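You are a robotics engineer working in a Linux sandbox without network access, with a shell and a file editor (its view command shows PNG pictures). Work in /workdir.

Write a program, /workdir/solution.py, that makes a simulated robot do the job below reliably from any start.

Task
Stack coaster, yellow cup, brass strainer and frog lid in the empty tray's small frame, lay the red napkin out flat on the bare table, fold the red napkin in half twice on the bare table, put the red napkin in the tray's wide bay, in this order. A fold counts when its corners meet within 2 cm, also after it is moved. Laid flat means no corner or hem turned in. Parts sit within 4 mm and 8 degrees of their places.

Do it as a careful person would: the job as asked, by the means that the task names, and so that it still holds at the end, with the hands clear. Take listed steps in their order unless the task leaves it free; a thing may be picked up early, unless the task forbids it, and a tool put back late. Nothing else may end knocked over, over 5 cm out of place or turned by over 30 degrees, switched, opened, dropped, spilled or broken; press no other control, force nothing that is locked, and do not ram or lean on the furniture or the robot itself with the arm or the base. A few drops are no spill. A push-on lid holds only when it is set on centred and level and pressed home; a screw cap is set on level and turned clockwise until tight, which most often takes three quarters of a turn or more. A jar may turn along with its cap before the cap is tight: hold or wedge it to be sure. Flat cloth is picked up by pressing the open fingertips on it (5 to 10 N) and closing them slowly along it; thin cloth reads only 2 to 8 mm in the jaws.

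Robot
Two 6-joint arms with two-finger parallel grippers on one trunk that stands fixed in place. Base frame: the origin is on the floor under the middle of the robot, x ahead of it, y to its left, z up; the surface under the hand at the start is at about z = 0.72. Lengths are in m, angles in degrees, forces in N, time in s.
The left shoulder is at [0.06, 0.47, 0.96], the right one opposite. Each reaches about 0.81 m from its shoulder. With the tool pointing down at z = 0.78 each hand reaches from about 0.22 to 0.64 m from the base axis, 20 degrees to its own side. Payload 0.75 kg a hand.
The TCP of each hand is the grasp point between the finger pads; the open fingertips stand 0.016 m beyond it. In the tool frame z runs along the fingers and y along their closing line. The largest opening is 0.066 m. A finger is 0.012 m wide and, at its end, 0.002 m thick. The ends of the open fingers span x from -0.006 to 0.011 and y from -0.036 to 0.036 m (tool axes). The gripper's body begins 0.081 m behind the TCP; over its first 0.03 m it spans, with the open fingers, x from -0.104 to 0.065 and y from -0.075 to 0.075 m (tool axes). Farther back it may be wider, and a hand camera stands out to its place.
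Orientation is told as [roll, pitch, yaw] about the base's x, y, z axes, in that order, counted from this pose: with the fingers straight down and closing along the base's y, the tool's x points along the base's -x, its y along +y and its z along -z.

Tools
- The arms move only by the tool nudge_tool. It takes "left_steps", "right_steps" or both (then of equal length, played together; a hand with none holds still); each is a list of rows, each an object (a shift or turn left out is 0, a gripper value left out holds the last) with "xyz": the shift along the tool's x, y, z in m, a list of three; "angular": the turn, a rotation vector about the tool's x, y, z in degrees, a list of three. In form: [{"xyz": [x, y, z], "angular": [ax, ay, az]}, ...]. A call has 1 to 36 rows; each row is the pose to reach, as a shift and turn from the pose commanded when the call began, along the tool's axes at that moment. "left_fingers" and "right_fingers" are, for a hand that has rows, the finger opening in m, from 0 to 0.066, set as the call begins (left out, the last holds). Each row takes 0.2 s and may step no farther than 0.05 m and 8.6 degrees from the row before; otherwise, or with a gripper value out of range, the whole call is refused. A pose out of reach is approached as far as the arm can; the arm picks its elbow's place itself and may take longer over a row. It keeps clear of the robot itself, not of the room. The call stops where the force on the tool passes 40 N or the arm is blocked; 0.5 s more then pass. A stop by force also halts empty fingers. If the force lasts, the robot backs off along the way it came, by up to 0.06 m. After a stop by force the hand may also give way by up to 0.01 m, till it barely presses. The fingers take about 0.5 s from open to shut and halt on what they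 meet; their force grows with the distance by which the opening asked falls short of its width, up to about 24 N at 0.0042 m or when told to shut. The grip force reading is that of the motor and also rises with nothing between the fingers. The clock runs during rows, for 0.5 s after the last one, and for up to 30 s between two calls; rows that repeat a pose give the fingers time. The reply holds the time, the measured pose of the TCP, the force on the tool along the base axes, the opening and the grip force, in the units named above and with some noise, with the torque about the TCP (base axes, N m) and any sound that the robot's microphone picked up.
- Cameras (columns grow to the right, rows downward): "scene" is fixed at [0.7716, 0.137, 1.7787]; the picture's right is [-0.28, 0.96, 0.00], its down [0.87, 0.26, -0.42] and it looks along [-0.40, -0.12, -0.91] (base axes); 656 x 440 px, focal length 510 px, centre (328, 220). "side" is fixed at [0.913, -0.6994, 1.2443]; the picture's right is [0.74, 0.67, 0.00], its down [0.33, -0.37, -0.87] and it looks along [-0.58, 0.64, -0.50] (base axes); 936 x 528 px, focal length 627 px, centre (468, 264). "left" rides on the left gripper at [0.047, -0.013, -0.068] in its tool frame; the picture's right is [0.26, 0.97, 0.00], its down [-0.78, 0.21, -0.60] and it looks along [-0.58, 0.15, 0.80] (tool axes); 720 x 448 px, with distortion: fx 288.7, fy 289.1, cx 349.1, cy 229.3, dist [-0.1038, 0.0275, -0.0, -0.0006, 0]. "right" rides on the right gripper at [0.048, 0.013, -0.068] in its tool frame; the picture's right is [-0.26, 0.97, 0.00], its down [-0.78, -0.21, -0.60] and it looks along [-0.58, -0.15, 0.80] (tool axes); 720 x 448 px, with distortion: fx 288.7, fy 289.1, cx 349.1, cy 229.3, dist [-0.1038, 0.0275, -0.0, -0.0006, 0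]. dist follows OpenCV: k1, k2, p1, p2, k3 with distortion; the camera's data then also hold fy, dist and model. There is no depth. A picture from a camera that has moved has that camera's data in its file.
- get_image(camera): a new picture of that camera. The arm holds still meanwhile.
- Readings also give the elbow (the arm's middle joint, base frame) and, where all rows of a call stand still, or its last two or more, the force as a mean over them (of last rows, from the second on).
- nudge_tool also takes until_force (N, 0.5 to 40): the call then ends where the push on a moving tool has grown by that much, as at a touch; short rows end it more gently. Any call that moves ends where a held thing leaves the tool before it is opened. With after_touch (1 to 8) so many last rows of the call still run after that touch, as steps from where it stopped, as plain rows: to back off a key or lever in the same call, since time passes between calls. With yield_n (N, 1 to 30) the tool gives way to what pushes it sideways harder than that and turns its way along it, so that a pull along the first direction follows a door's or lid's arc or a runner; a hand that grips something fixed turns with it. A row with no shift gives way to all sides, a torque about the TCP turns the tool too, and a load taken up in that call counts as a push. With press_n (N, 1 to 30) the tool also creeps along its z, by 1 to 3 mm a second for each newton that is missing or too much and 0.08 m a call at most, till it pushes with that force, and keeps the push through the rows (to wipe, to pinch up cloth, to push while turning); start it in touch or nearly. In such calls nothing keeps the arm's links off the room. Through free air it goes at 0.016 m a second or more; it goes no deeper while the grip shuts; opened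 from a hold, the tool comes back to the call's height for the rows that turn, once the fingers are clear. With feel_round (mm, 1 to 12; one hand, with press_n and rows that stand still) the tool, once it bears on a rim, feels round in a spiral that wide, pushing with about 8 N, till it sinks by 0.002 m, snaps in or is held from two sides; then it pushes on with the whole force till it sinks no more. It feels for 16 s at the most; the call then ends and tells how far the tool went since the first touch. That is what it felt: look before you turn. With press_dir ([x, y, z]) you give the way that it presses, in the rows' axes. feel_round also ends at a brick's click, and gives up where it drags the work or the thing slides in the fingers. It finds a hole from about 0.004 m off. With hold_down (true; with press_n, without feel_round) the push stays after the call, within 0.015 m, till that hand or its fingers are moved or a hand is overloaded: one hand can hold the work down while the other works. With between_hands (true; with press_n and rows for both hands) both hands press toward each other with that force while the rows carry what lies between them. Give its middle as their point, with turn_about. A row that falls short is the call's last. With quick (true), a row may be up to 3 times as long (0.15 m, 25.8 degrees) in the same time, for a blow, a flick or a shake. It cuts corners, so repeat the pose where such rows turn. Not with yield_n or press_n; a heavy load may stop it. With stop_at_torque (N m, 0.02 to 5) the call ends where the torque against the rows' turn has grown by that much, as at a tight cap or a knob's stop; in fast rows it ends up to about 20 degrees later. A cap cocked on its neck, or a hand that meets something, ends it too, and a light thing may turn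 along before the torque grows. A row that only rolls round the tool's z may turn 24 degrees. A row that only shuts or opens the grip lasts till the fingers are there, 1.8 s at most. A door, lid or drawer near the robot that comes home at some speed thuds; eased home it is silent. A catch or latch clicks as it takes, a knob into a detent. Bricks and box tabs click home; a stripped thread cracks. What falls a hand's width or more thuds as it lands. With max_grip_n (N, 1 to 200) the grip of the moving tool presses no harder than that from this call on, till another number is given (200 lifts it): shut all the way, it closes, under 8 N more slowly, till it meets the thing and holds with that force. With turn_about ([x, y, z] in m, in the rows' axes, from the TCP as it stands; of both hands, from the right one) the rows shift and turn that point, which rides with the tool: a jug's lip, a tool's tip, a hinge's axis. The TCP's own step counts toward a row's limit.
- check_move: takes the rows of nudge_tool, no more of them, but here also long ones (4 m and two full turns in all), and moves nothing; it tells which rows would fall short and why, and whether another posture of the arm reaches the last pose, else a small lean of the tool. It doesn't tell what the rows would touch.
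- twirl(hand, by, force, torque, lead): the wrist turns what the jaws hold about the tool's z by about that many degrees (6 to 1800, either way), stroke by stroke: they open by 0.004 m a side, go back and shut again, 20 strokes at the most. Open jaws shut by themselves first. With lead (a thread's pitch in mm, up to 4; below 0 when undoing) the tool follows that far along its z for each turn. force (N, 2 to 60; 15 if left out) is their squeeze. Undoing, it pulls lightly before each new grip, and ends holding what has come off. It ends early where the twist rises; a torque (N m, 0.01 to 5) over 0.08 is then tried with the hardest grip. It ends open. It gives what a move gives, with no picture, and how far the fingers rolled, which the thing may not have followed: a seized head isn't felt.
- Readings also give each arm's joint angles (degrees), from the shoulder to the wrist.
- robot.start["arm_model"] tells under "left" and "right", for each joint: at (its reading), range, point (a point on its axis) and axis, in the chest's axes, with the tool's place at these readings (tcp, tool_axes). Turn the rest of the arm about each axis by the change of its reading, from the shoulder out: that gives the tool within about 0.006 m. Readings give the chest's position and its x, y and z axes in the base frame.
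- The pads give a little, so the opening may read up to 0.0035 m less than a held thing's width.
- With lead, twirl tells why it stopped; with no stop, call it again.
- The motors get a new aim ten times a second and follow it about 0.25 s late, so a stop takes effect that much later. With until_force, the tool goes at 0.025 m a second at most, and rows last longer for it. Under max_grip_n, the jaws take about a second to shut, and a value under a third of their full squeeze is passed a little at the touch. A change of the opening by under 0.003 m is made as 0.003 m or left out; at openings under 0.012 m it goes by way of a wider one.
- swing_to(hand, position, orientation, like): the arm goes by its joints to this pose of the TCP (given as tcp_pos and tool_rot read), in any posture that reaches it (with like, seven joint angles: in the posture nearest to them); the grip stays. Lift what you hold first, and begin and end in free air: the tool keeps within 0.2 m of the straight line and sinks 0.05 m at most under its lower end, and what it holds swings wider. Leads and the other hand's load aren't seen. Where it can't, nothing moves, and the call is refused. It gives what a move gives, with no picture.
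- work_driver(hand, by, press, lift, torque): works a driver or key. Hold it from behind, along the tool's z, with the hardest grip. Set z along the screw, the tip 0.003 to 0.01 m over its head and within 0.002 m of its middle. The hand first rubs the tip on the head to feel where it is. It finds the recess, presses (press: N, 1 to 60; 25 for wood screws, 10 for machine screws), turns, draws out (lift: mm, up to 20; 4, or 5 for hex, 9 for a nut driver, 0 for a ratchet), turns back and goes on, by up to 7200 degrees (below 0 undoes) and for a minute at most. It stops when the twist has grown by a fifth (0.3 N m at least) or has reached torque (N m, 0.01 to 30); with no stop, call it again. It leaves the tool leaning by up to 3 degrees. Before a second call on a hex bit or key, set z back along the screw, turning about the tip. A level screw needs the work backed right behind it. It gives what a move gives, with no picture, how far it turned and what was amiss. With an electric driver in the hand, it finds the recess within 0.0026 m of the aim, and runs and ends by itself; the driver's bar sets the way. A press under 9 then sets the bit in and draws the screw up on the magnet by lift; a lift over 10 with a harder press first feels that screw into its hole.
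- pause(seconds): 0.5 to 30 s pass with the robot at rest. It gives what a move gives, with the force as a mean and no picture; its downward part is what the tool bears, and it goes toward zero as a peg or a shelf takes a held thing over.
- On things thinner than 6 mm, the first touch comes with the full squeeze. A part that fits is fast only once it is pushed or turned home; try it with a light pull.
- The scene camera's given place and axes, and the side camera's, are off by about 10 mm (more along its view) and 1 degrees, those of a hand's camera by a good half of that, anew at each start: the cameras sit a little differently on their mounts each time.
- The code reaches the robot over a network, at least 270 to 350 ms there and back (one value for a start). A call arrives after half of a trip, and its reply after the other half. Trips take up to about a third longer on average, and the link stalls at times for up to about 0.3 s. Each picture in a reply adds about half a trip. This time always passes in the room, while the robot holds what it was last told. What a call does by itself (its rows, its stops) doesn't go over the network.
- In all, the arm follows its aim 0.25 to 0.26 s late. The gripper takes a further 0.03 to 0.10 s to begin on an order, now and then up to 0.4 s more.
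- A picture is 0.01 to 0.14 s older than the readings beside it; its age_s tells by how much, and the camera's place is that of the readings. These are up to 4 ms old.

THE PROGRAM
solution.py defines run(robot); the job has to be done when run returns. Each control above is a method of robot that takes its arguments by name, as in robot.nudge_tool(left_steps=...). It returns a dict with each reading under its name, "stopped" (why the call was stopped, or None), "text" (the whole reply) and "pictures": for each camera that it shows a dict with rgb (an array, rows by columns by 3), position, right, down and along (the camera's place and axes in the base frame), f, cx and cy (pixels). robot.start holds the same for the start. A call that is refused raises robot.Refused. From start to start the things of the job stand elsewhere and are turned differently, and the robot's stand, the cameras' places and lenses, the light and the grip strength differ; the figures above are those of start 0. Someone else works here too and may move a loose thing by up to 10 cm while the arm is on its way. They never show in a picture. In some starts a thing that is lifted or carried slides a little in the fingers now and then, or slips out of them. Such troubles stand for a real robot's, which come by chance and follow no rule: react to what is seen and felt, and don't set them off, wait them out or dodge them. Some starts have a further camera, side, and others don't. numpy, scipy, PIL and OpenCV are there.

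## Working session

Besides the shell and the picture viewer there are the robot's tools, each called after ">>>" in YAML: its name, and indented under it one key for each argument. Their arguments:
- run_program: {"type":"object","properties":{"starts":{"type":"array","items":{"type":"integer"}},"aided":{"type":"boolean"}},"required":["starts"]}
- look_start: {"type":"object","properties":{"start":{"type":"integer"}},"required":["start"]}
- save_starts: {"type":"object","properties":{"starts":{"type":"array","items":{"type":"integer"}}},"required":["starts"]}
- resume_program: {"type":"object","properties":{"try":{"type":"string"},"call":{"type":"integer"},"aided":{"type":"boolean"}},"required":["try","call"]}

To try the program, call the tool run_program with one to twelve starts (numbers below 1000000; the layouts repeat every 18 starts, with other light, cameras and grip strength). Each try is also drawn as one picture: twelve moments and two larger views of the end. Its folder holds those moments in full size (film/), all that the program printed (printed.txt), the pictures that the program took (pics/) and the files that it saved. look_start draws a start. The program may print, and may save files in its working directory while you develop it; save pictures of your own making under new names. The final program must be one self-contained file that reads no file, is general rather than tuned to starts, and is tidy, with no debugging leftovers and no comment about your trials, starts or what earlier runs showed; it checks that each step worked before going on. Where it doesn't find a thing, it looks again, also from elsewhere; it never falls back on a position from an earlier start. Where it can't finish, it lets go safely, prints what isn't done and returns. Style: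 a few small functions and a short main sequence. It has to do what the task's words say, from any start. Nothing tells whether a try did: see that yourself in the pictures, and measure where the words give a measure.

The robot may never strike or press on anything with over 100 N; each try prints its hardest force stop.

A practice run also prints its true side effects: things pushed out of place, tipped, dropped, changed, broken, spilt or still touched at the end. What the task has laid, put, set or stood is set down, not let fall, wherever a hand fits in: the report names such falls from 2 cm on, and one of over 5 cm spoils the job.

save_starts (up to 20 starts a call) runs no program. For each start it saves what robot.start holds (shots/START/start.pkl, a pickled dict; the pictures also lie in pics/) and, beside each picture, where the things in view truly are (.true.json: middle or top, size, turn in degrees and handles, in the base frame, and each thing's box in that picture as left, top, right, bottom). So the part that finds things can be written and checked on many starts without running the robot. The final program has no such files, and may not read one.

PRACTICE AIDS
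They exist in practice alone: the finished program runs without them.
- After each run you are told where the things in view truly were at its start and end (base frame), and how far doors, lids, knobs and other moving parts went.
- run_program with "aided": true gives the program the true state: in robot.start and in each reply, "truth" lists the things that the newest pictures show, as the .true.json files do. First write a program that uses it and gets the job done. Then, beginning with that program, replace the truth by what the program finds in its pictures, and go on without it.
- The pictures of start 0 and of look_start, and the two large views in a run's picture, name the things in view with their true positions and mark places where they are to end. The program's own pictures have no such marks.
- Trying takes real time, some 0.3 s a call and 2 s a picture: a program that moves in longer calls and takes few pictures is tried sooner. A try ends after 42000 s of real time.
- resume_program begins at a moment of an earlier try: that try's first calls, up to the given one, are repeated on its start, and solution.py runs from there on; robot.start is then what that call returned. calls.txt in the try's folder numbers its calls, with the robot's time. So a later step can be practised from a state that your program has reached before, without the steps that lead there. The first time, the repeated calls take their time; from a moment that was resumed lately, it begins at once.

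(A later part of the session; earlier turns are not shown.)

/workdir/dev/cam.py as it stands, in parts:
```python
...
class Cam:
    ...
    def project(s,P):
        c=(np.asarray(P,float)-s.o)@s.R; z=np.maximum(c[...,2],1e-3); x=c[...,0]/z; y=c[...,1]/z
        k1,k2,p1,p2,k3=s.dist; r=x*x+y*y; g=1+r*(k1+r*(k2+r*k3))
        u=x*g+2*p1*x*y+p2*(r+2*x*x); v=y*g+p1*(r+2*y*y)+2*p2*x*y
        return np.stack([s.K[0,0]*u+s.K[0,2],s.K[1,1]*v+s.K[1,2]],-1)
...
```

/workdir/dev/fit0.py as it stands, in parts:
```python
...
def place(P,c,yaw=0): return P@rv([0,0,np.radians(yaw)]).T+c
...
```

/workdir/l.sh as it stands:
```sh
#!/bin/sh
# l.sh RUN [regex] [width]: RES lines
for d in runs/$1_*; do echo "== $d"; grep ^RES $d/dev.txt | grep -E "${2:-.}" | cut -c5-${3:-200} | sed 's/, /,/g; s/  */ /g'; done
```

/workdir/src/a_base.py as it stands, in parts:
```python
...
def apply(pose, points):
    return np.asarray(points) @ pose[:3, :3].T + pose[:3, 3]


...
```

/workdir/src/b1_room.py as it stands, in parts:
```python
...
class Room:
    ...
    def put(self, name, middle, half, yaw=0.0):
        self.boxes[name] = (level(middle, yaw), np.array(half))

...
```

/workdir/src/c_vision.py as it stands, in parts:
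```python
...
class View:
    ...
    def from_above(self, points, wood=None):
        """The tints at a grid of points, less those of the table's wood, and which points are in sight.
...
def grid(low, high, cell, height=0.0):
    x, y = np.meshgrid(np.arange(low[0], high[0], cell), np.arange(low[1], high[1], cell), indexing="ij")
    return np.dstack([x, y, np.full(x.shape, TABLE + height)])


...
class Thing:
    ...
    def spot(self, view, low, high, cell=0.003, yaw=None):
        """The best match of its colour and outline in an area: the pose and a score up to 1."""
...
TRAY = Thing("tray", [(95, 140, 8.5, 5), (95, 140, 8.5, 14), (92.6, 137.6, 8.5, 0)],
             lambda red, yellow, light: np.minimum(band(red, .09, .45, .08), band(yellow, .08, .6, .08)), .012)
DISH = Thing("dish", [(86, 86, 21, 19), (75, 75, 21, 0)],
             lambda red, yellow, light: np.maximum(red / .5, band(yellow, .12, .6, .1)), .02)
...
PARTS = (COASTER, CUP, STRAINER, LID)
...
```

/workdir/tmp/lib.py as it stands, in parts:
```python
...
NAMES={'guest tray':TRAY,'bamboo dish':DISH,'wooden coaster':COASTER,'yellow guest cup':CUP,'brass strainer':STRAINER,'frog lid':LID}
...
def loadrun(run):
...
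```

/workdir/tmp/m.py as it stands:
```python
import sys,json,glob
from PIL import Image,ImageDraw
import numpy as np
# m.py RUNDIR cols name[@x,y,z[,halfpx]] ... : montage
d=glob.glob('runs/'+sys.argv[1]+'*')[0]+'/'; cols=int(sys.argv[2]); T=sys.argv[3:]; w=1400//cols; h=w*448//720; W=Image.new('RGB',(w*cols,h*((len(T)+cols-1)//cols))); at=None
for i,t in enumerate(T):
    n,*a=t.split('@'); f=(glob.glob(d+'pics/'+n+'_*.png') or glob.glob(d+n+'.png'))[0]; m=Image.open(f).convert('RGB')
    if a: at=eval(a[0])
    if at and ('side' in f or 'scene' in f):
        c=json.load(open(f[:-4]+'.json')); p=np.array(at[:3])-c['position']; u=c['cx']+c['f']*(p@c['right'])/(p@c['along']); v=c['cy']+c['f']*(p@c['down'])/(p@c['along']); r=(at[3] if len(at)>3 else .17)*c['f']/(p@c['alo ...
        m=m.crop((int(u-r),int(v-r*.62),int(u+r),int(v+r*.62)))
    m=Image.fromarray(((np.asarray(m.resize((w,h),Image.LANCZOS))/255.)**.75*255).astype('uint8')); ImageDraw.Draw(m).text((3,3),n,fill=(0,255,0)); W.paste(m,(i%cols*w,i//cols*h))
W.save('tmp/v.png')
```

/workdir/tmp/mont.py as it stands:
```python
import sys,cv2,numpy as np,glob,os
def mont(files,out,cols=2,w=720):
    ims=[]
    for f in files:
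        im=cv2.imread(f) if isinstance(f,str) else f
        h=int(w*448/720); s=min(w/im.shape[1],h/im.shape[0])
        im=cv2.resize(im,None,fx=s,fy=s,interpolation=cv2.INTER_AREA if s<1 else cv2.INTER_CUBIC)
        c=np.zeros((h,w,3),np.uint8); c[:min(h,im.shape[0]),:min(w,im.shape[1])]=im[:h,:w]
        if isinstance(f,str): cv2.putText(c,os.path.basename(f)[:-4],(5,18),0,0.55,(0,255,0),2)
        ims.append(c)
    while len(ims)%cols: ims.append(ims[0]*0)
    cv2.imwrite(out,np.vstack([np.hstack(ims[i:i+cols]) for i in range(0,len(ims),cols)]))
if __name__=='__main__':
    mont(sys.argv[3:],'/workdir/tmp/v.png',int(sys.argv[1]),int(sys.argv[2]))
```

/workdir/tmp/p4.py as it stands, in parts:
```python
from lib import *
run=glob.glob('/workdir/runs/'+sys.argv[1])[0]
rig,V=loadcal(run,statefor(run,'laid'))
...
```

```bash
cd /workdir; ./l.sh 214 '^RES (P|laid|F1|pinch|  *spread|  *unsmooth|F2|STOW|Trouble)' 170 | cut -c1-170
```

```text
== runs/214_start132
P {'lay': 8,'pics': 0,'tilt': 6,'bl': 0.025,'br': 0.022,'ws': 0.016}
 spread [265. 256. 247. 267.] [386. 344.] [6,4,10,20] (0.83,0.742) 0.121 [0.0015,0.0022]
 spread [266. 258. 248. 270.] [388. 347.] [5,3,7,27] (0.87,0.747) 0.121 [0.0015,0.0022]
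 unsmooth [269,252,252,271] [353,383] [1,1,28,5] (0.9,0.748)
 unsmooth [271,261,262,251] [380,359] [1,1,11,4] (0.87,0.739)
 unsmooth [256,270,269,249] [335,401] [1,1,11,2] (0.84,0.74)
laid [1,2,3,0] [272,271,258,258] [385,363] [1,1,11,2] (0.9,0.734)
F1 False T-B left [272,-9,1] right [258,3,10]
Trouble F1
== runs/214_start134
P {'lay': 8,'pics': 0,'tilt': 6,'bl': 0.025,'br': 0.017,'ws': 0}
 spread [266. 260. 268. 272.] [386. 368.] [5,2,14,6] (0.92,0.74) 0.121 [0.0019,0.001]
 unsmooth [269,265,271,272] [374,388] [1,1,6,5] (0.95,0.733)
laid [1,2,3,0] [274,267,260,255] [384,363] [1,1,5,5] (0.89,0.734)
F1 False T-B left [274,0,4] right [260,11,4]
Trouble F1
== runs/214_start136
P {'lay': 8,'pics': 0,'tilt': 6,'bl': 0.025,'br': 0.017,'ws': 0.016}
Trouble the cup does not sit in its place
== runs/214_start141
P {'lay': 8,'pics': 0,'tilt': 6,'bl': 0.025,'br': 0.022,'ws': 0}
Trouble cannot find the strainer
== runs/214_start144
P {'lay': 8,'pics': 0,'tilt': 6,'bl': 0.025,'br': 0.022,'ws': 0}
 spread [262. 263. 265. 272.] [387. 364.] [3,21,25,7] (0.87,0.749) 0.121 [0.0016,0.0018]
 unsmooth [273,265,269,272] [373,390] [1,6,7,3] (0.94,0.732)
 unsmooth [271,270,248,254] [378,359] [1,4,4,4] (0.85,0.734)
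 unsmooth [257,271,268,257] [340,402] [1,1,3,5] (0.84,0.732)
 spread [158. 182. 215. 121.] [325. 37.] [1,1,6,1] (0.47,0.75) 0.121 [0.0019,0.0]
 spread [ 96. 231. 218. 148.] [269. 52.] [13,0,12,24] (0.4,0.75) 0.121 [0.0022,0.0022]
Trouble the napkin does not lie flat
== runs/214_start146
P {'lay': 8,'pics': 0,'tilt': 6,'bl': 0.025,'br': 0.022,'ws': 0}
 spread [198. 261. 258. 258.] [352. 337.] [2,24,23,10] (0.74,0.751) 0.121 [0.0018,0.0021]
 unsmooth [205,266,268,259] [354,350] [8,4,10,3] (0.83,0.748)
 unsmooth [269,270,254,240] [375,355] [9,4,11,1] (0.86,0.738)
 unsmooth [241,272,269,246] [332,391] [9,3,9,1] (0.82,0.737)
 spread [262. 248. 261. 274.] [388. 349.] [1,31,9,11] (0.91,0.751) 0.121 [0.0016,0.0014]
 unsmooth [268,273,263,273] [366,395] [12,5,12,1] (0.94,0.735)
laid [1,2,3,0] [265,271,263,273] [363,395] [11,5,12,1] (0.95,0.735)
pinch [1.6,0.0] hand [2,3] moved [13,-24,-9,-8] now [-122,105,-143,121]
pinch [1.8,1.6] hand [2,2] moved [27,-22,13,-12] now [-99,102,-121,121]
F1 True T-B left [-1,25,1] right [13,27,10]
F2 True 3D 36 xy 36 [[2,-3,1],[-1,20,1],[-3,-16,3],[2,-1,2]]
STOW 3D 259 xy 247 [[-54,-119,86],[-25,-89,114],[40,98,7],[37,111,7]] box [-79,-185] [61,74] (0.36,0.834)
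Trouble the napkin has come unfolded
== runs/214_start147
P {'lay': 8,'pics': 0,'tilt': 6,'bl': 0.025,'br': 0.017,'ws': 0}
 spread [270. 251. 269. 273.] [379. 372.] [4,7,23,5] (0.9,0.744) 0.121 [0.0021,0.0018]
 unsmooth [270,253,266,273] [369,383] [1,8,5,4] (0.92,0.736)
 unsmooth [268,264,255,256] [383,354] [1,8,4,3] (0.87,0.733)
 unsmooth [253,269,268,259] [342,398] [1,2,4,2] (0.85,0.736)
 spread [261. 263. 265. 277.] [401. 352.] [3,4,11,4] (0.88,0.747) 0.121 [0.0016,0.0016]
 unsmooth [272,270,265,277] [363,402] [1,6,4,3] (0.92,0.733)
Trouble the napkin does not lie flat
== runs/214_start148
P {'lay': 8,'pics': 0,'tilt': 6,'bl': 0.025,'br': 0.022,'ws': 0}
 spread [269. 259. 265. 271.] [382. 371.] [7,20,12,4] (0.88,0.747) 0.121 [0.0016,0.0019]
 unsmooth [258,258,266,271] [358,386] [10,8,4,6] (0.94,0.736)
 unsmooth [255,258,252,242] [357,356] [10,4,4,7] (0.84,0.744)
 unsmooth [243,256,270,251] [322,396] [10,5,4,3] (0.85,0.738)
 spread [249. 256. 263. 274.] [380. 355.] [6,22,14,3] (0.86,0.748) 0.121 [0.0084,0.0019]
 unsmooth [257,255,269,274] [363,382] [14,5,3,6] (0.93,0.735)
 unsmooth [256,255,252,250] [353,363] [10,3,3,5] (0.84,0.741)
Trouble the napkin does not lie flat
== runs/214_start149
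P {'lay': 8,'pics': 0,'tilt': 6,'bl': 0.025,'br': 0.017,'ws': 0}
 spread [264. 258. 251. 259.] [382. 347.] [6,10,22,20] (0.92,0.742) 0.121 [0.0017,0.0014]
 spread [263. 260. 253. 263.] [383. 351.] [6,8,17,20] (0.93,0.74) 0.121 [0.0017,0.0014]
 unsmooth [267,270,257,262] [356,390] [1,7,19,6] (0.95,0.739)
 unsmooth [266,274,239,243] [366,355] [1,6,13,4] (0.85,0.736)
 unsmooth [244,277,265,251] [329,401] [1,4,14,5] (0.84,0.741)
Trouble the napkin does not lie flat
== runs/214_start151
P {'lay': 8,'pics': 0,'tilt': 6,'bl': 0.025,'br': 0.017,'ws': 0}
 spread [237. 249. 265. 255.] [370. 340.] [12,18,21,6] (0.86,0.747) 0.121 [0.002,0.0014]
 unsmooth [245,263,271,255] [353,377] [1,7,6,11] (0.91,0.742)
 unsmooth [260,263,246,228] [348,356] [-1,7,6,6] (0.82,0.746)
 unsmooth [265,264,244,218] [349,351] [0,7,6,7] (0.8,0.749)
 spread [273. 250. 238. 259.] [366. 354.] [4,1,28,29] (0.85,0.759) 0.121 [0.0019,0.0019]
Trouble the napkin does not lie flat
== runs/214_start153
P {'lay': 8,'pics': 0,'tilt': 6,'bl': 0.025,'br': 0.017,'ws': 0}
 spread [266. 256. 256. 274.] [384. 359.] [5,18,17,3] (0.85,0.744) 0.121 [0.0018,0.0018]
 unsmooth [272,267,258,274] [370,387] [1,5,3,5] (0.9,0.741)
 unsmooth [268,267,261,246] [378,360] [4,5,3,4] (0.87,0.74)
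 unsmooth [255,270,271,252] [338,400] [4,7,3,8] (0.85,0.734)
 spread [261. 257. 263. 277.] [374. 374.] [6,10,13,4] (0.9,0.743) 0.121 [0.0018,0.0019]
 unsmooth [268,270,264,276] [383,380] [1,6,4,7] (0.94,0.732)
Trouble the napkin does not lie flat
== runs/214_start155
P {'lay': 8,'pics': 0,'tilt': 6,'bl': 0.025,'br': 0.017,'ws': 0.016}
 spread [ 89. 206. 248. 259.] [255. 295.] [3,-13,26,1] (0.57,0.767) 0.09692744630360757 [0.0029,0.0018]
 spread [104. 219. 229. 197.] [241. 93.] [32,1,24,1] (0.34,0.761) 0.121 [0.0022,0.0016]
 spread [ 97. 223. 151. 217.] [251. 137.] [9,6,8,2] (0.26,0.771) 0.11257792086064676 [0.0027,0.0024]
Trouble the napkin does not lie flat
```

```bash
cd /workdir; sed -n 24,147p src/d_survey.py; cat src/e_stack.py
```

```text
def find_edge(view):
    """How far ahead the table begins."""
    points = grid([TRAY.place[0] - .17, DISH.place[1] + .13], TRAY.place - [.085, .15, 0], .003)
    tints = np.median(view.from_above(points)[0], 1) * [3, 3, 1]
    return points[1 + norm(tints[2:] - tints[:-2]).argmax(), 0, 0] + .005


def mark(room, *things):
    """Tells the room where these things stand."""
    for thing in things:
        top = thing.hull[:, 2].max() + {LID: 0.025, DISH: 0.005}.get(thing, 0.002)
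        room.put(thing.name, thing.place + UP * top / 2, [*thing.half, top / 2], thing.yaw)


def furnish(room, scene, over_tray, margin):
    """Tells the room where the table's edge, the tray, the dish and the crate are."""
    room.edge = find_edge(scene)
    mark(room, TRAY, DISH)
    corner = find_crate(over_tray)
    if corner is not None:
        room.put("crate", at_height(corner + 0.2, 0.155), np.array([.2, .2, .155]) + margin)


def find_parts(view, parts, low, high):
    """Puts each part where it matches best and no other has been found. Returns those found."""
    view, found = copy.copy(view), []
    view.clear = view.clear.copy()
    for part in parts:
        pose, score = part.spot(view, low, high)
        if score > 0.55:
            part.put(pose)
            found.append(part)
            cv2.fillConvexPoly(view.clear, cv2.convexHull(view.project(apply(pose, part.hull)).astype(np.int32)), 0)
    return found


def first_look(rig):
    """Finds all things roughly in the scene picture."""
    for attempt in range(3):
        view = rig.look()
        missing = []
        for thing, low, high in ((TRAY, [.2, 0], [.65, .6]), (DISH, [.2, -.6], [.75, 0])):
            pose, score = thing.spot(view, low, high, cell=0.004)
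            thing.put(pose)
            missing += [thing] * bool(score < 0.45)
        found = find_parts(view, PARTS, [TRAY.place[0] - .14, DISH.place[1] + .13], TRAY.place + [.35, .02, 0])
        missing += [part for part in PARTS if part not in found]
        if not missing:
            return view
    raise Trouble("cannot find the " + ", ".join(thing.name for thing in missing))


def tour(rig):
    """Pictures of the things from both hands, in many postures."""
    near = sorted((part.place for part in PARTS), key=lambda place: norm(place - rig.right.shoulder))
    tray, dish, middle = TRAY.place, DISH.place, (near[0] + near[1]) / 2
    stops = [((tray, 0, 0, .24), (near[0], 30, 35, .2)),
             ((tray, 35, 0, .15), (middle, 70, 40, .14)),
             ((tray - [0, .06, 0], -20, 15, .1), (near[0], 120, 20, .12)),
             ((tray, -70, -10, .17), (dish, 90, 15, .15)),
             ((near[2], -30, 35, .16), (dish, 0, 0, .2)),
             ((middle, -100, 30, .13), (dish, -45, 15, .11)),
             ((near[0], -30, 15, .11), (dish, 20, -20, .13))]
    views = []
    for stop in stops:
        rig.travel({arm: aimed(*aim) for arm, aim in zip(rig.arms, stop)}, over=0.09)
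        views += [rig.look(arm) for arm in rig.arms]
    return views


def fingertips(arm, views):
    """A term that ties a hand's camera to its open fingertips, which are dark in all its pictures."""
    view = views[0]
    light = np.sort([view.rgb.max(2) for view in views], 0)[-2]
    dark = np.argwhere(ndimage.binary_opening(light < 0.6 * np.exp(arm.wood[2]), np.ones((2, 2))))[:, ::-1]
    tips = np.array([[.006, side * (view.width / 2 + .0005), 0] for side in (-1, 1)])

    def pixels(points):
        return view.project(apply(view.hand, points))

    near = [dark[norm(dark - pixel) < 60] for pixel in pixels(tips)]
    if not all(map(len, near)):
        raise Trouble(f"cannot see the {arm.side} fingertips")
    found = [part[np.argmax(part @ way)] for part, way in zip(near, pixels(tips * [1, .97, 1] + UP * .002) - pixels(tips))]
    return lambda: np.repeat(pixels(tips) - found, 25), arm


def sighting(thing, view):
    """A term that ties a thing to where its colour shows in a picture, or None."""
    if not view.shows(thing.place, 0.55):
        return None
    pose, score = thing.spot(view, thing.place - .06, thing.place + .06, cell=0.004, yaw=thing.yaw)
    pixel = view.project(pose[:3, 3] + UP * thing.height)
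    return (lambda: view.project(thing.place + UP * thing.height) - pixel, view.mount, thing) if score > 0.6 else None


def calibrate(rig, views):
    """Finds the errors of the arms and the cameras, together with the places of the things."""
    unknowns = [*rig.arms, rig.stand, *THINGS]
    tips = [fingertips(arm, [view for view in views if view.mount is arm]) for arm in rig.arms]
    adjust(tips, unknowns, 5)
    sightings = [term for view in views for thing in THINGS if (term := sighting(thing, view))]
    for scale in (12, 5, 2, 2):
        adjust(tips + sightings, unknowns, scale)
    for reach in (16, 16, 12, 12, 10, 8, 8, 6, 6, 5, 4, 4, 3, 3):
        edges = [thing.edges(view, reach) for view in views for thing in THINGS if view.shows(thing.place, 0.55)]
        adjust(tips + [term for term, _ in edges], unknowns, max(reach / 4, 0.6), rounds=2)
    return np.mean([share for _, share in edges])


def survey(rig):
    """Finds all things and calibrates the arms and the cameras on them."""
    for attempt in range(2):
        park(rig)
        views = [first_look(rig)]
        rig.travel({rig.left: aimed(TRAY.place, 0, 0, .24)})
        views.append(rig.look(rig.left))
        furnish(rig.room, *views, 0.03)
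        if calibrate(rig, views[:1] + tour(rig)) > 0.45:
            return furnish(rig.room, *views, 0.003)
    raise Trouble("the cameras do not agree on where the things are")




# ---------------------------------------------------------------- the stack

# Height of the fingertips over a part's foot when it is held, and of its foot over the table in the stack.
GRIP = {COASTER: .0038, CUP: .031, STRAINER: .0235, LID: .0035}
SEAT = {COASTER: .006, CUP: .020, STRAINER: .048, LID: .0735}
# How much of a part's outline shows clearly when it sits in its place.
CLEARLY = {COASTER: .62, CUP: .65, STRAINER: .55, LID: .5}
NO_WAY = 1e4


def seat(part):
    """The part's pose in the stack."""
    return TRAY.pose @ frame(position=[0, -.094, SEAT[part]])


def grip_pose(part, place, yaw, lean):
    sine = np.sin(np.radians(lean))
    return hand_pose(place + UP * (GRIP[part] + .007 * abs(sine)) + toward(yaw) * .006 * sine, yaw, lean)


def easiest(rig, arm, part, pose, lean, slack=0, stretch=0):
    """The heading at which the arm grips a part in this pose most easily, and what that costs."""
    outward = heading(pose[:3, 3] - arm.shoulder)
    turns = np.arange(-90, 91, 10) if part.round else np.add.outer([0, 180], [-slack, 0, slack]).ravel()
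    yaws = outward + wrap(turns + (0 if part.round else heading(pose[:3, 0]) - outward))
    poses = [shifted(grip_pose(part, pose[:3, 3], yaw, lean), UP * rise) for yaw in yaws for rise in (0, .05)]
    over = rig.room.arm_strain(arm, np.array(poses), OPEN, stretch)[1].reshape(len(yaws), -1).max(1)
    costs = 3000 * np.maximum(over + .012, 0) + np.abs(yaws - outward) / 10 + NO_WAY * (over > .003)
    costs += 0 if part.round else 2 * np.abs(wrap(turns, 180))
    return costs.min(), yaws[costs.argmin()]


def plan_grip(rig, part, start, goal, stretch=0):
    """The cost, arm, lean and headings of the best grip to take a part up and set it down at the goal."""
    plans = []
    for arm in rig.arms:
        for lean in range(-40, 56 if part is CUP else 46, 5):
            cost, taken = easiest(rig, arm, part, start, lean, 9, stretch)
            more, put = easiest(rig, arm, part, goal, lean)
            plans.append((cost + more + abs(lean - 5) + 20 * (arm is rig.right), arm, lean, taken, put))
    return min(plans, key=lambda plan: plan[0])


def find_again(rig, part):
    """Looks for a part that is not where it was, first with the scene camera, then with the hands'."""
    for arm in (None, *rig.arms):
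        if arm:
            rig.travel({arm: aimed(at_height(TRAY.place + [.12, -.2, 0], 0), heading(TRAY.place - arm.shoulder), 20, .25)})
        view = rig.look(arm) if arm else look_over(rig)
        if find_parts(view, [part], DISH.place - [.25, .1, 0], TRAY.place + [.38, .2, 0]):
            stacked = norm((part.place - seat(part)[:3, 3])[:2]) < .03
            part.put(shifted(part.pose, UP * (SEAT[part] if stacked else .007) * (rig.room.top_near(part.place, 0) > TABLE)))
            if part.fit([view]) > 0.3:
                return
        park(rig)
    raise Trouble(f"cannot find the {part.name}")


def still_there(part, view):
    """Refines a part's place in a picture. False if it is not to be seen near where it was."""
    before = part.pose
    part.put(before, part.LYING / 6)
    return part.fit([view]) > 0.25 and norm(part.place - before[:3, 3]) < 0.012


def holds(arm):
    return 0.046 < arm.width < 0.059


def take(rig, arm, part, yaw, lean):
    """Looks at a part on the way down to it, grips and lifts it. False if it had moved or is not held."""
    for rise in (.1, .02 + part.height):
        pose = shifted(grip_pose(part, part.place, yaw, lean), UP * rise)
        rig.travel({arm: pose if rise < .1 else aimed(pose[:3, 3] - UP * rise, yaw, lean, rise)},
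                   over=.13 * (rise == .1), grip=OPEN)
        if part.place[2] < TABLE + .04 and not still_there(part, rig.look(arm)):
            return False
    goal = {arm: grip_pose(part, part.place, yaw, lean)}
    if rig.move(lifted(goal, .025), speed=0.07) and rig.lower(goal, within=.002):
        rig.stay([arm], grip=0, max_grip_n=22)
    across = level([0, 0, 0], heading(arm.pose[:3, 1]) - 90)
    centred = part.place + across[:3, 1] * ((arm.tip - part.place) @ across[:3, 1])
    part.in_hand = np.linalg.inv(arm.pose) @ shifted(across, centred)
    rig.move(lifted(now([arm]), .025), speed=0.06, grip=None if holds(arm) else OPEN)
    return holds(arm)


def in_hand(rig, arm, part):
    """Measures how the part sits in the fingers."""
    part.put(arm.pose @ part.in_hand, part.LOOSE * (1 if part.round else np.array([1, .3, 1, .2, 1, .3])))
    if part.fit([rig.look(arm)], (24, 16, 10, 6, 4, 3)) > 0.25:
        part.in_hand = np.linalg.inv(arm.pose) @ part.pose


def carry(rig, arm, part, end):
    """Takes the held part to just above the hand's end pose, on the lowest way round or over the other things."""
    def route(aside):
        bend = {arm: shifted(arm.halfway(arm.pose, end), np.cross(unit(end[:3, 3] - arm.tip), UP) * aside)}
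        way = [now([arm]), *fill([now([arm]), bend, {arm: end}], 0.02, 12)]
        feet = np.array([(station[arm] @ part.in_hand)[:3, 3] for station in way])
        rises = np.array([min(rig.room.top_near(foot, part.half.max() + .03) - TABLE, .085) for foot in feet]) + .018
        way, strain = rig.ease([lifted(*pair) for pair in zip(way, TABLE + rises - feet[:, 2])], give)
        return rises.sum() + 100 * max(strain, .002) + (feet[1:, 0].min() < rig.room.edge + .05), way

    give = (0.003, 10, 10, 5)
    rig.steer(*min(map(route, (0, .05, -.05, .1, -.1)), key=lambda option: option[0])[1], give=give, speed=0.12)


def set_down(rig, arm, part, goal, yaw):
    """Carries the held part to its goal and sets it down there. False if it is lost on the way."""
    def hand(rise):
        spin = yaw + 90 - heading((goal @ np.linalg.inv(part.in_hand))[:3, 1])
        spin = spin if part.round else 180 * round(spin / 180)
        return {arm: shifted(goal @ level([0, 0, 0], spin) @ np.linalg.inv(part.in_hand), UP * rise)}

    carry(rig, arm, part, hand(0)[arm])
    clear = rig.room.top_near(goal[:3, 3], 0) - goal[2, 3]
    for rise in (.024, .012):
        if not holds(arm):
            return False
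        rig.move(hand(clear + rise), speed=0.06)
        in_hand(rig, arm, part)
    for attempt in range(3):
        rig.lower(hand(.002 * (part is LID)), min(clear, .003) + .005, .0008, part.in_hand[:3, 3])
        if norm((arm.pose @ part.in_hand - goal)[:2, 3]) < .0014:
            break
    part.put(arm.pose @ part.in_hand)
    rig.stay([arm], grip=arm.width + .008)
    rig.move(lifted(now([arm]), .02), speed=0.04)
    rig.move(lifted(now([arm]), .03), grip=OPEN)
    return True


def drag(rig, part, goal):
    """Draws a flat part over the table with shut fingertips."""
    arm = rig.left
    touch = unit(at_height(arm.shoulder - part.place, -TABLE)) * .01 + UP * part.hull[:, 2].max()
    outward, places = heading(part.place - arm.shoulder), np.linspace(part.place, goal[:3, 3], 5)
    way, strain = min((rig.ease([{arm: hand_pose(place + touch, outward + side, 30)} for place in places], HELD, 0)
                       for side in (0, 45, 90)), key=lambda way: max(way[1], .002))
    if strain > Room.MARGIN:
        raise Trouble(f"cannot reach the {part.name}")
    rig.travel({arm: way[0][arm] @ frame(position=[.01, 0, -.07])}, grip=OPEN)
    if still_there(part, rig.look(arm)):
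        rig.move(lifted(way[0], .02), lifted(way[0], .003), grip=0, speed=0.04)
        rig.press(arm, 4, 4)
        rig.move(*[lifted(station, arm.tip[2] - way[0][arm][2, 3]) for station in way[1:]], speed=0.04, **arm.pressing(4))
        rig.steer(lifted(now([arm]), .04), speed=0.08)


def bring_nearer(rig, part):
    """Moves a part that no hand can take to the stack to a free spot from which one can."""
    options = []
    for way in range(90, 300, 30):
        for distance in np.arange(.025, .23, .025):
            goal = shifted(part.pose, toward(way) * distance)
            if max(rig.room.top_near(point, .012) for point in apply(goal, part.hull[4::9])) == TABLE:
                cost, *plan = plan_grip(rig, part, part.pose, goal, .018) if part.round else [0]
                options.append((cost + plan_grip(rig, part, goal, seat(part))[0] + 200 * distance, goal, plan))
            elif not part.round:
                break
    cost, goal, plan = min(options, key=lambda option: option[0], default=(NO_WAY, None, None))
    if cost >= NO_WAY:
        raise Trouble(f"cannot reach the {part.name}")
    if part.round:
        shift(rig, part, goal, *plan)
    else:
        drag(rig, part, goal)


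def shift(rig, part, goal, arm, lean, taken, put):
    park(rig, [other for other in rig.arms if other is not arm])
    return take(rig, arm, part, taken, lean) and set_down(rig, arm, part, goal, put)


def seated(rig, arm, part, within):
    """Measures a part on the stack from two sides, and tells whether it sits in its place."""
    goal, views = seat(part), []
    outward = heading(goal[:3, 3] - arm.shoulder)
    for side in (-45, 35):
        rig.travel({arm: aimed(goal[:3, 3] + UP * part.height, outward + side, 0, .085)}, over=0)
        views.append(rig.look(arm))
    TRAY.put(TRAY.pose, TRAY.LYING / 4)
    TRAY.fit([view.without(part) for view in views])
    shape, sway = BORE if part is STRAINER else part, .12 if part is CUP else .005
    shape.put(seat(part), np.array([.003, .003, .001, sway, sway, .03]))
    clear = shape.fit(views, (8, 5, 4, 3)) > CLEARLY[part]
    good = clear and norm(shape.error[:2]) < within and norm(shape.error[3:5]) < .056 and abs(shape.error[5]) < .02
    guesses = [(2 * good, shape.pose)]
    for by in [] if good else [0 * UP] + [toward(way) * far for way in range(0, 360, 60) for far in (.007, .015)]:
        shape.put(shifted(seat(part), by), part.LOOSE * [1, 1, .3, 1, 1, 2])
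        guesses.append((shape.fit(views), shape.pose))
    part.put(max(guesses, key=lambda guess: guess[0])[1])
    return good


def stack(rig, part):
    """Puts one part on the stack."""
    mark(rig.room, *PARTS)
    del rig.room.boxes[part.name]
    for attempt in range(8):
        cost, *plan = plan_grip(rig, part, part.pose, seat(part))
        if cost >= NO_WAY:
            bring_nearer(rig, part)
        if cost >= NO_WAY or not shift(rig, part, seat(part), *plan):
            find_again(rig, part)
        elif seated(rig, plan[0], part, .0028 + .0002 * attempt):
            return mark(rig.room, part)
    raise Trouble(f"the {part.name} does not sit in its place")
```

```bash
cd /workdir; sed -n 140,270p src/c_vision.py; grep -v '^#' runs/214_start141/dev.txt | cut -c1-200 | head -30; ls runs/214_start141/pics;  grep -v '^#' runs/214_start136/dev.txt | cut -c1-170 | tail -32
```

```text
            normal[np.ix_(used, used)] += weighted @ np.reshape(columns, weighted.shape).T
            slope[used] += weighted @ base
        for (holder, k), step in zip(slots, np.linalg.solve(normal, slope) * spread):
            holder.error[k] -= step


# ---------------------------------------------------------------- things of known shape

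class Thing:
    """A thing of the job: its outline, its colour and where it is thought to be."""

    # How freely a fit may shift and turn it.
    LYING = np.array([.03, .03, 0, 0, 0, .2])
    LOOSE = np.array([.004, .004, .004, .06, .06, .03])

    def __init__(self, name, rings, colour, height, contrast=lambda warmth, *tints: warmth):
        """rings: half length, half width, corner radius and height of its sections, in mm.

        colour tells how like it the tints are at that height; contrast falls across its outline.
        """
        self.name, self.colour, self.height, self.contrast = name, colour, height, contrast
        self.half = np.max(rings, 0)[:2] / 1000
        self.corner = max(rings)[2] / 1000
        self.round = self.corner >= self.half.max()
        angles = np.radians(np.concatenate([np.linspace(0, 90, 9) + 90 * k for k in range(4)]))
        signs = np.repeat([[1, 1], [-1, 1], [-1, -1], [1, -1]], 9, 0)
        self.hull = np.vstack([np.c_[signs * [a - r, b - r] + r * np.c_[np.cos(angles), np.sin(angles)], [z] * 36]
                               for a, b, r, z in rings]) / 1000
        self.put(np.eye(4))

    def put(self, pose, spread=LYING):
        self.seat, self.error = pose, np.zeros(6)
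        self.SPREAD = spread * [1, 1, 1, 1, 1, not self.round]

    @property
    def pose(self):
        return nudged(self.seat, self.error)

    @property
    def place(self):
        return self.pose[:3, 3]

    @property
    def yaw(self):
        return heading(self.pose[:3, 0])

    def spot(self, view, low, high, cell=0.003, yaw=None):
        """The best match of its colour and outline in an area: the pose and a score up to 1."""
        rim = self.half.max() * 1.5
        points = grid(np.array(low[:2]) - rim, np.array(high[:2]) + rim, cell, self.height)
        tints, seen = view.from_above(points)
        likeness = np.clip(self.colour(*np.moveaxis(tints, -1, 0)), 0, 1).astype(np.float32) * seen
        reach = np.arange(-int(rim / cell), int(rim / cell) + 1) * cell
        offsets, edge = np.dstack(np.meshgrid(reach, reach, indexing="ij")), len(reach) // 2
        best = (None, -1)
        turns = np.arange(-45, 45 if self.half[0] == self.half[1] else 135, 6) if yaw is None else [yaw - 5, yaw, yaw + 5]
        for yaw in [0] if self.round else turns:
            beyond = np.abs(offsets @ level([0, 0, 0], yaw)[:2, :2]) - self.half + self.corner
            out = norm(np.maximum(beyond, 0)) - self.corner
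            inner, outer = (out <= 0).astype(np.float32), ((out > .004) & (out < .013)).astype(np.float32)
            inside, around, shown = (cv2.filter2D(image, -1, part / part.sum())[edge:-edge, edge:-edge] for image, part
                                     in ((likeness, inner), (likeness, outer), (seen.astype(np.float32), outer)))
            score = inside - around - (1 - shown) / 2
            at = np.unravel_index(score.argmax(), score.shape)
            if score[at] > best[1]:
                best = level(at_height(points[edge:, edge:][at], 0), yaw), score[at]
        return best

    def edges(self, view, reach):
        """A term that tells how far its outline lies from the edges seen within reach pixels, and their share."""
        away = apply(self.pose, self.hull) - view.pose[:3, 3]
        corners = self.hull[cv2.convexHull((away[:, :2] / -away[:, 2:] * 1000).astype(np.float32), returnPoints=False)[:, 0]]
        sides = np.roll(corners, -1, 0) - corners
        run = np.r_[0, np.cumsum(norm(sides))]
        marks = np.linspace(0, run[-1], 48 if self.half.max() < .05 else 120, endpoint=False)
        index = np.searchsorted(run, marks, "right") - 1
        points = corners[index] + unit(sides[index]) * (marks - run[index])[:, None]
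        pixels = view.project(apply(self.pose, points))
        outward = unit(view.project(apply(self.pose, points + unit(sides[index]) * 1e-4)) - pixels) @ [[0, 1], [-1, 0]]
        steps = np.arange(-reach, reach + 0.1, 0.5)
        lines = pixels[:, None] + outward[:, None] * steps[:, None]
        image = self.contrast(sample(view.warmth, lines), *np.moveaxis(sample(view.tints, lines) - view.mount.wood, -1, 0))
        fall = -ndimage.gaussian_filter1d(image, 2, order=1) * (sample(view.clear, lines) > .99)
        peak = np.argmax(fall * np.exp(-0.5 * (steps / reach) ** 2), 1).clip(1, len(steps) - 2)
        before, top, after = (fall[np.arange(len(peak)), peak + k] for k in (-1, 0, 1))
        offset = steps[peak] + 0.25 * np.clip((before - after) / np.minimum(before - 2 * top + after, -1e-9), -1, 1)
        shown = sample(view.clear, lines[:, ::max(1, len(steps) // 2)]).min(1) > .99
        good = shown & (top > 0.004)
        points, outward, found = points[good], outward[good], (pixels + outward * offset[:, None])[good]
        share = np.sum(good & (np.abs(offset) < 1.5)) / max(shown.sum(), 0.4 * len(good))
        return (lambda: dot(view.project(apply(self.pose, points)) - found, outward), view.mount, self), share

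    def fit(self, views, reaches=(16, 10, 6, 4, 3)):
        """Moves it onto its edges in the pictures. Tells the share of its visible outline that matches."""
        for reach in reaches:
            adjust([self.edges(view, reach)[0] for view in views], [self], max(reach / 5, 0.6), rounds=2)
        return np.mean([self.edges(view, 4)[1] for view in views])


def turned(*profile):
    """The sections of a round thing from its radii and heights."""
    return [(radius, radius, radius, height) for radius, height in profile]


def band(value, low, high, soft):
    return np.minimum(value - low, high - value) / soft + 0.5


def near_frog(red, yellow):
    return ndimage.maximum_filter(ndimage.uniform_filter(1.0 * ((red < -.17) & (yellow > .3)), 3), 13)


TRAY = Thing("tray", [(95, 140, 8.5, 5), (95, 140, 8.5, 14), (92.6, 137.6, 8.5, 0)],
             lambda red, yellow, light: np.minimum(band(red, .09, .45, .08), band(yellow, .08, .6, .08)), .012)
DISH = Thing("dish", [(86, 86, 21, 19), (75, 75, 21, 0)],
             lambda red, yellow, light: np.maximum(red / .5, band(yellow, .12, .6, .1)), .02)
COASTER = Thing("coaster", [(40 - inset, 27 - inset, 2.6 - inset, z) for inset, z in
                            ((2.5, 0), (.7, .7), (0, 2.5), (0, 11.5), (.7, 13.3), (2.5, 14))] + turned((24, 17)),
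                lambda red, yellow, light: np.minimum(-light / .5, band(red - yellow, .06, .35, .08)), .01,
                lambda warmth, red, yellow, light: (red - yellow) / 2 - light / 40)
CUP = Thing("cup", turned((26.2, 50), (27.6, 48), (27.3, 20), (25.5, 14), (20, 4)),
            lambda red, yellow, light: np.minimum((yellow - .4) / .3, 1 - near_frog(red, yellow)), .035)
STRAINER = Thing("strainer", turned((26.2, 31.5), (26.2, 24), (19, 0)),
                 lambda red, yellow, light: np.min([(yellow + light.clip(0)) / .25, (.75 - yellow) / .15,
                                                    1 - near_frog(red, yellow)], 0), .025,
                 lambda warmth, red, yellow, light: warmth + .3 * light.clip(0))
BORE = Thing("strainer's bore", turned((19.6, 32)), None, .032, lambda warmth, red, yellow, light: -light / 3)
LID = Thing("lid", turned((26.4, 9.6), (26.4, 6)),
            lambda red, yellow, light: np.minimum(yellow / .4, near_frog(red, yellow)), .01)
PARTS = (COASTER, CUP, STRAINER, LID)
THINGS = (TRAY, DISH, *PARTS)
RES P {'lay': 8, 'pics': 0, 'tilt': 6, 'bl': 0.025, 'br': 0.022, 'ws': 0}
   ease 0.0 ['hd-70 t0>0', 'hd70 t0>0']
   miss l [ 0.9  0.7 -0.5]
   miss r [ 0.3 -0.8  0.9]
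RES Trouble cannot find the strainer
000_left.json
000_left.png
000_right.json
000_right.png
000_scene.json
000_scene.png
000_side.json
000_side.png
002_scene.json
002_scene.png
003_scene.json
003_scene.png
004_scene.json
004_scene.png
005_side.json
005_side.png
   miss l [ 0.2 -0.4  0.1]
   miss l [-0.1 -0.5  0.2]
   miss l [1.8 0.9 2.7]
   ease 0.0 ['hd-70 t0>0']
   miss l [-4.5 -1.   2.8]
   ease 0.0 ['hd-39 t5>-39']
   miss l [ 2.9 -0.1 -3.5]
   ease 0.0 ['hd-39 t5>-39']
   miss l [-1.9 -1.2  0.1]
   miss l [-0.8 -0.8 -0.1]
   miss l [-0.1  1.1 -0.5]
   miss l [ 2.1 -0.3  1.3]
   miss l [ 0.5 -0.3 -2.3]
   ease 0.0 ['hd-70 t0>0']
   miss l [-1.7  1.1  1.8]
   ease 0.0 ['hd-40 t5>-40']
   miss l [ 0.6 -0.6 -1.4]
   ease 0.0 ['hd-40 t5>-40']
   miss l [-1.4 -0.3  1. ]
   ease 0.0 ['hd-70 t0>0']
   miss l [ 0.2  0.3 -3.1]
   ease 0.0 ['hd-40 t5>-40']
   miss l [-1.8  0.8 -3.6]
   ease 0.0 ['hd-40 t5>-40']
   miss l [-1.9 -1.8 -0. ]
   ease 0.0 ['hd-70 t0>0']
   miss l [ 1.3  0.8 -1.8]
   ease 0.0 ['hd-40 t5>-40']
   miss l [-1.1  1.7 -4.2]
   ease 0.0 ['hd-70 t0>0']
   miss l [-0.1 -1.2  0.1]
RES Trouble the cup does not sit in its place
```

```bash
cd /workdir; grep -v -E '^#|miss|ease' runs/214_start136/dev.txt | cut -c1-170 | tail -32; ls runs/214_start136/pics | grep png | tr '\n' ' '; cat > tmp/p5.py <<'E'
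from lib import *
run=glob.glob('/workdir/runs/'+sys.argv[1])[0]
rig,V,T=loadrun(run); view=V[0]
for thing, low, high in ((TRAY, [.2, 0], [.65, .6]), (DISH, [.2, -.6], [.75, 0])):
    pose,s=thing.spot(view,low,high,cell=.004); thing.put(pose); print(thing.name,pose[:2,3],s)
for n,part in NAMES.items():
    if part in PARTS:
        pose,s=part.spot(view,[TRAY.place[0] - .14, DISH.place[1] + .13], TRAY.place + [.35, .02, 0]); c=np.array(T[n]['centre'])
        t=view.from_above(grid(c[:2]-.018,c[:2]+.018,.003,part.height))[0].reshape(-1,3)
        print(n,pose[:2,3],round(s,2),c,np.percentile(t,[10,50,90],0).T.round(2).tolist())
        cv2.fillConvexPoly(view.clear, cv2.convexHull(view.project(apply(pose, part.hull)).astype(np.int32)), 0)
E
cd tmp; python3 p5.py 214_start141; cd ..; python3 tmp/m.py 214_start141 2 002 002@.55,.1,.72,.25
```

```text
RES P {'lay': 8, 'pics': 0, 'tilt': 6, 'bl': 0.025, 'br': 0.017, 'ws': 0.016}
RES Trouble the cup does not sit in its place
000_left.png 000_right.png 000_scene.png 000_side.png 002_scene.png 005_left.png 007_left.png 008_right.png 011_left.png 012_right.png 014_left.png 015_right.png 019_left.png 020_right.png 023_left.png 024_right.png 027_left.png 028_right.png 031_left.png 032_right.png 035_left.png 044_scene.png 047_left.png 049_left.png 061_left.png 063_left.png 072_left.png 074_left.png 077_left.png 079_left.png 090_scene.png 092_left.png 094_left.png 103_scene.png 105_left.png 107_left.png 115_scene.png 117_left.png 119_left.png 127_scene.png 129_left.png 131_left.png 139_scene.png 141_left.png 143_left.png 145_scene.png 147_left.png 149_left.png 151_scene.png 153_left.png 155_scene.png 156_side.png tray [0.43  0.386] 0.82686687
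dish [ 0.487 -0.209] 0.84083784
wooden coaster [0.641 0.359] 0.92 [0.642 0.342 0.728] [[0.11, 0.12, 0.13], [-0.04, -0.03, -0.02], [-0.7, -0.65, -0.56]]
yellow guest cup [0.612 0.096] 0.65 [0.613 0.081 0.745] [[0.01, 0.12, 0.24], [0.04, 0.49, 1.7], [-0.66, -0.37, -0.19]]
brass strainer [0.506 0.266] 0.44 [0.472 0.174 0.736] [[-0.06, -0.06, 0.04], [-0.13, -0.09, 0.03], [-0.24, 0.07, 0.09]]
frog lid [0.511 0.064] 0.62 [0.515 0.046 0.737] [[-0.14, -0.04, 0.03], [0.01, 0.46, 0.78], [-0.27, -0.15, -0.04]]
```

View /workdir/tmp/v.png

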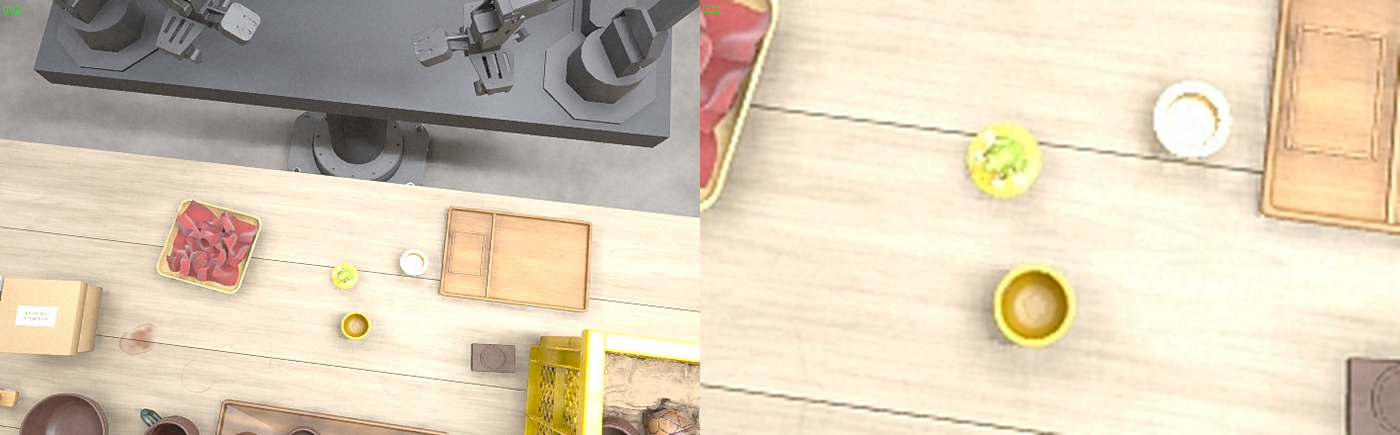

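```bash
cd /workdir; python3 tmp/m.py 214_start136 3 072 077 079 090@.45,.12,.72,.2 092 094 107 127@.45,.12,.72,.2 156@.45,.12,.72,.2; sed -n 76,104p runs/214_start136/calls.txt | cut -c1-200; head -c 1500 runs/214_start136/printed.txt
```

```text
76 155.5 s nudge_tool
77 156.9 s nudge_tool
78 158.1 s nudge_tool
79 159.5 s nudge_tool
80 160.9 s nudge_tool
81 164.7 s nudge_tool
82 165.0 s get_image
83 170.1 s nudge_tool
84 170.4 s get_image
85 172.1 s nudge_tool
86 172.4 s get_image
87 174.0 s nudge_tool
88 175.4 s nudge_tool
89 176.6 s nudge_tool
90 177.8 s nudge_tool
91 179.2 s nudge_tool
92 183.0 s nudge_tool
93 183.3 s get_image
94 188.4 s nudge_tool
95 188.7 s get_image
96 190.5 s nudge_tool
97 190.8 s get_image
98 192.3 s nudge_tool
99 193.7 s nudge_tool
100 194.9 s nudge_tool
101 196.1 s nudge_tool
102 198.6 s nudge_tool
103 202.1 s nudge_tool
104 202.3 s get_image
```

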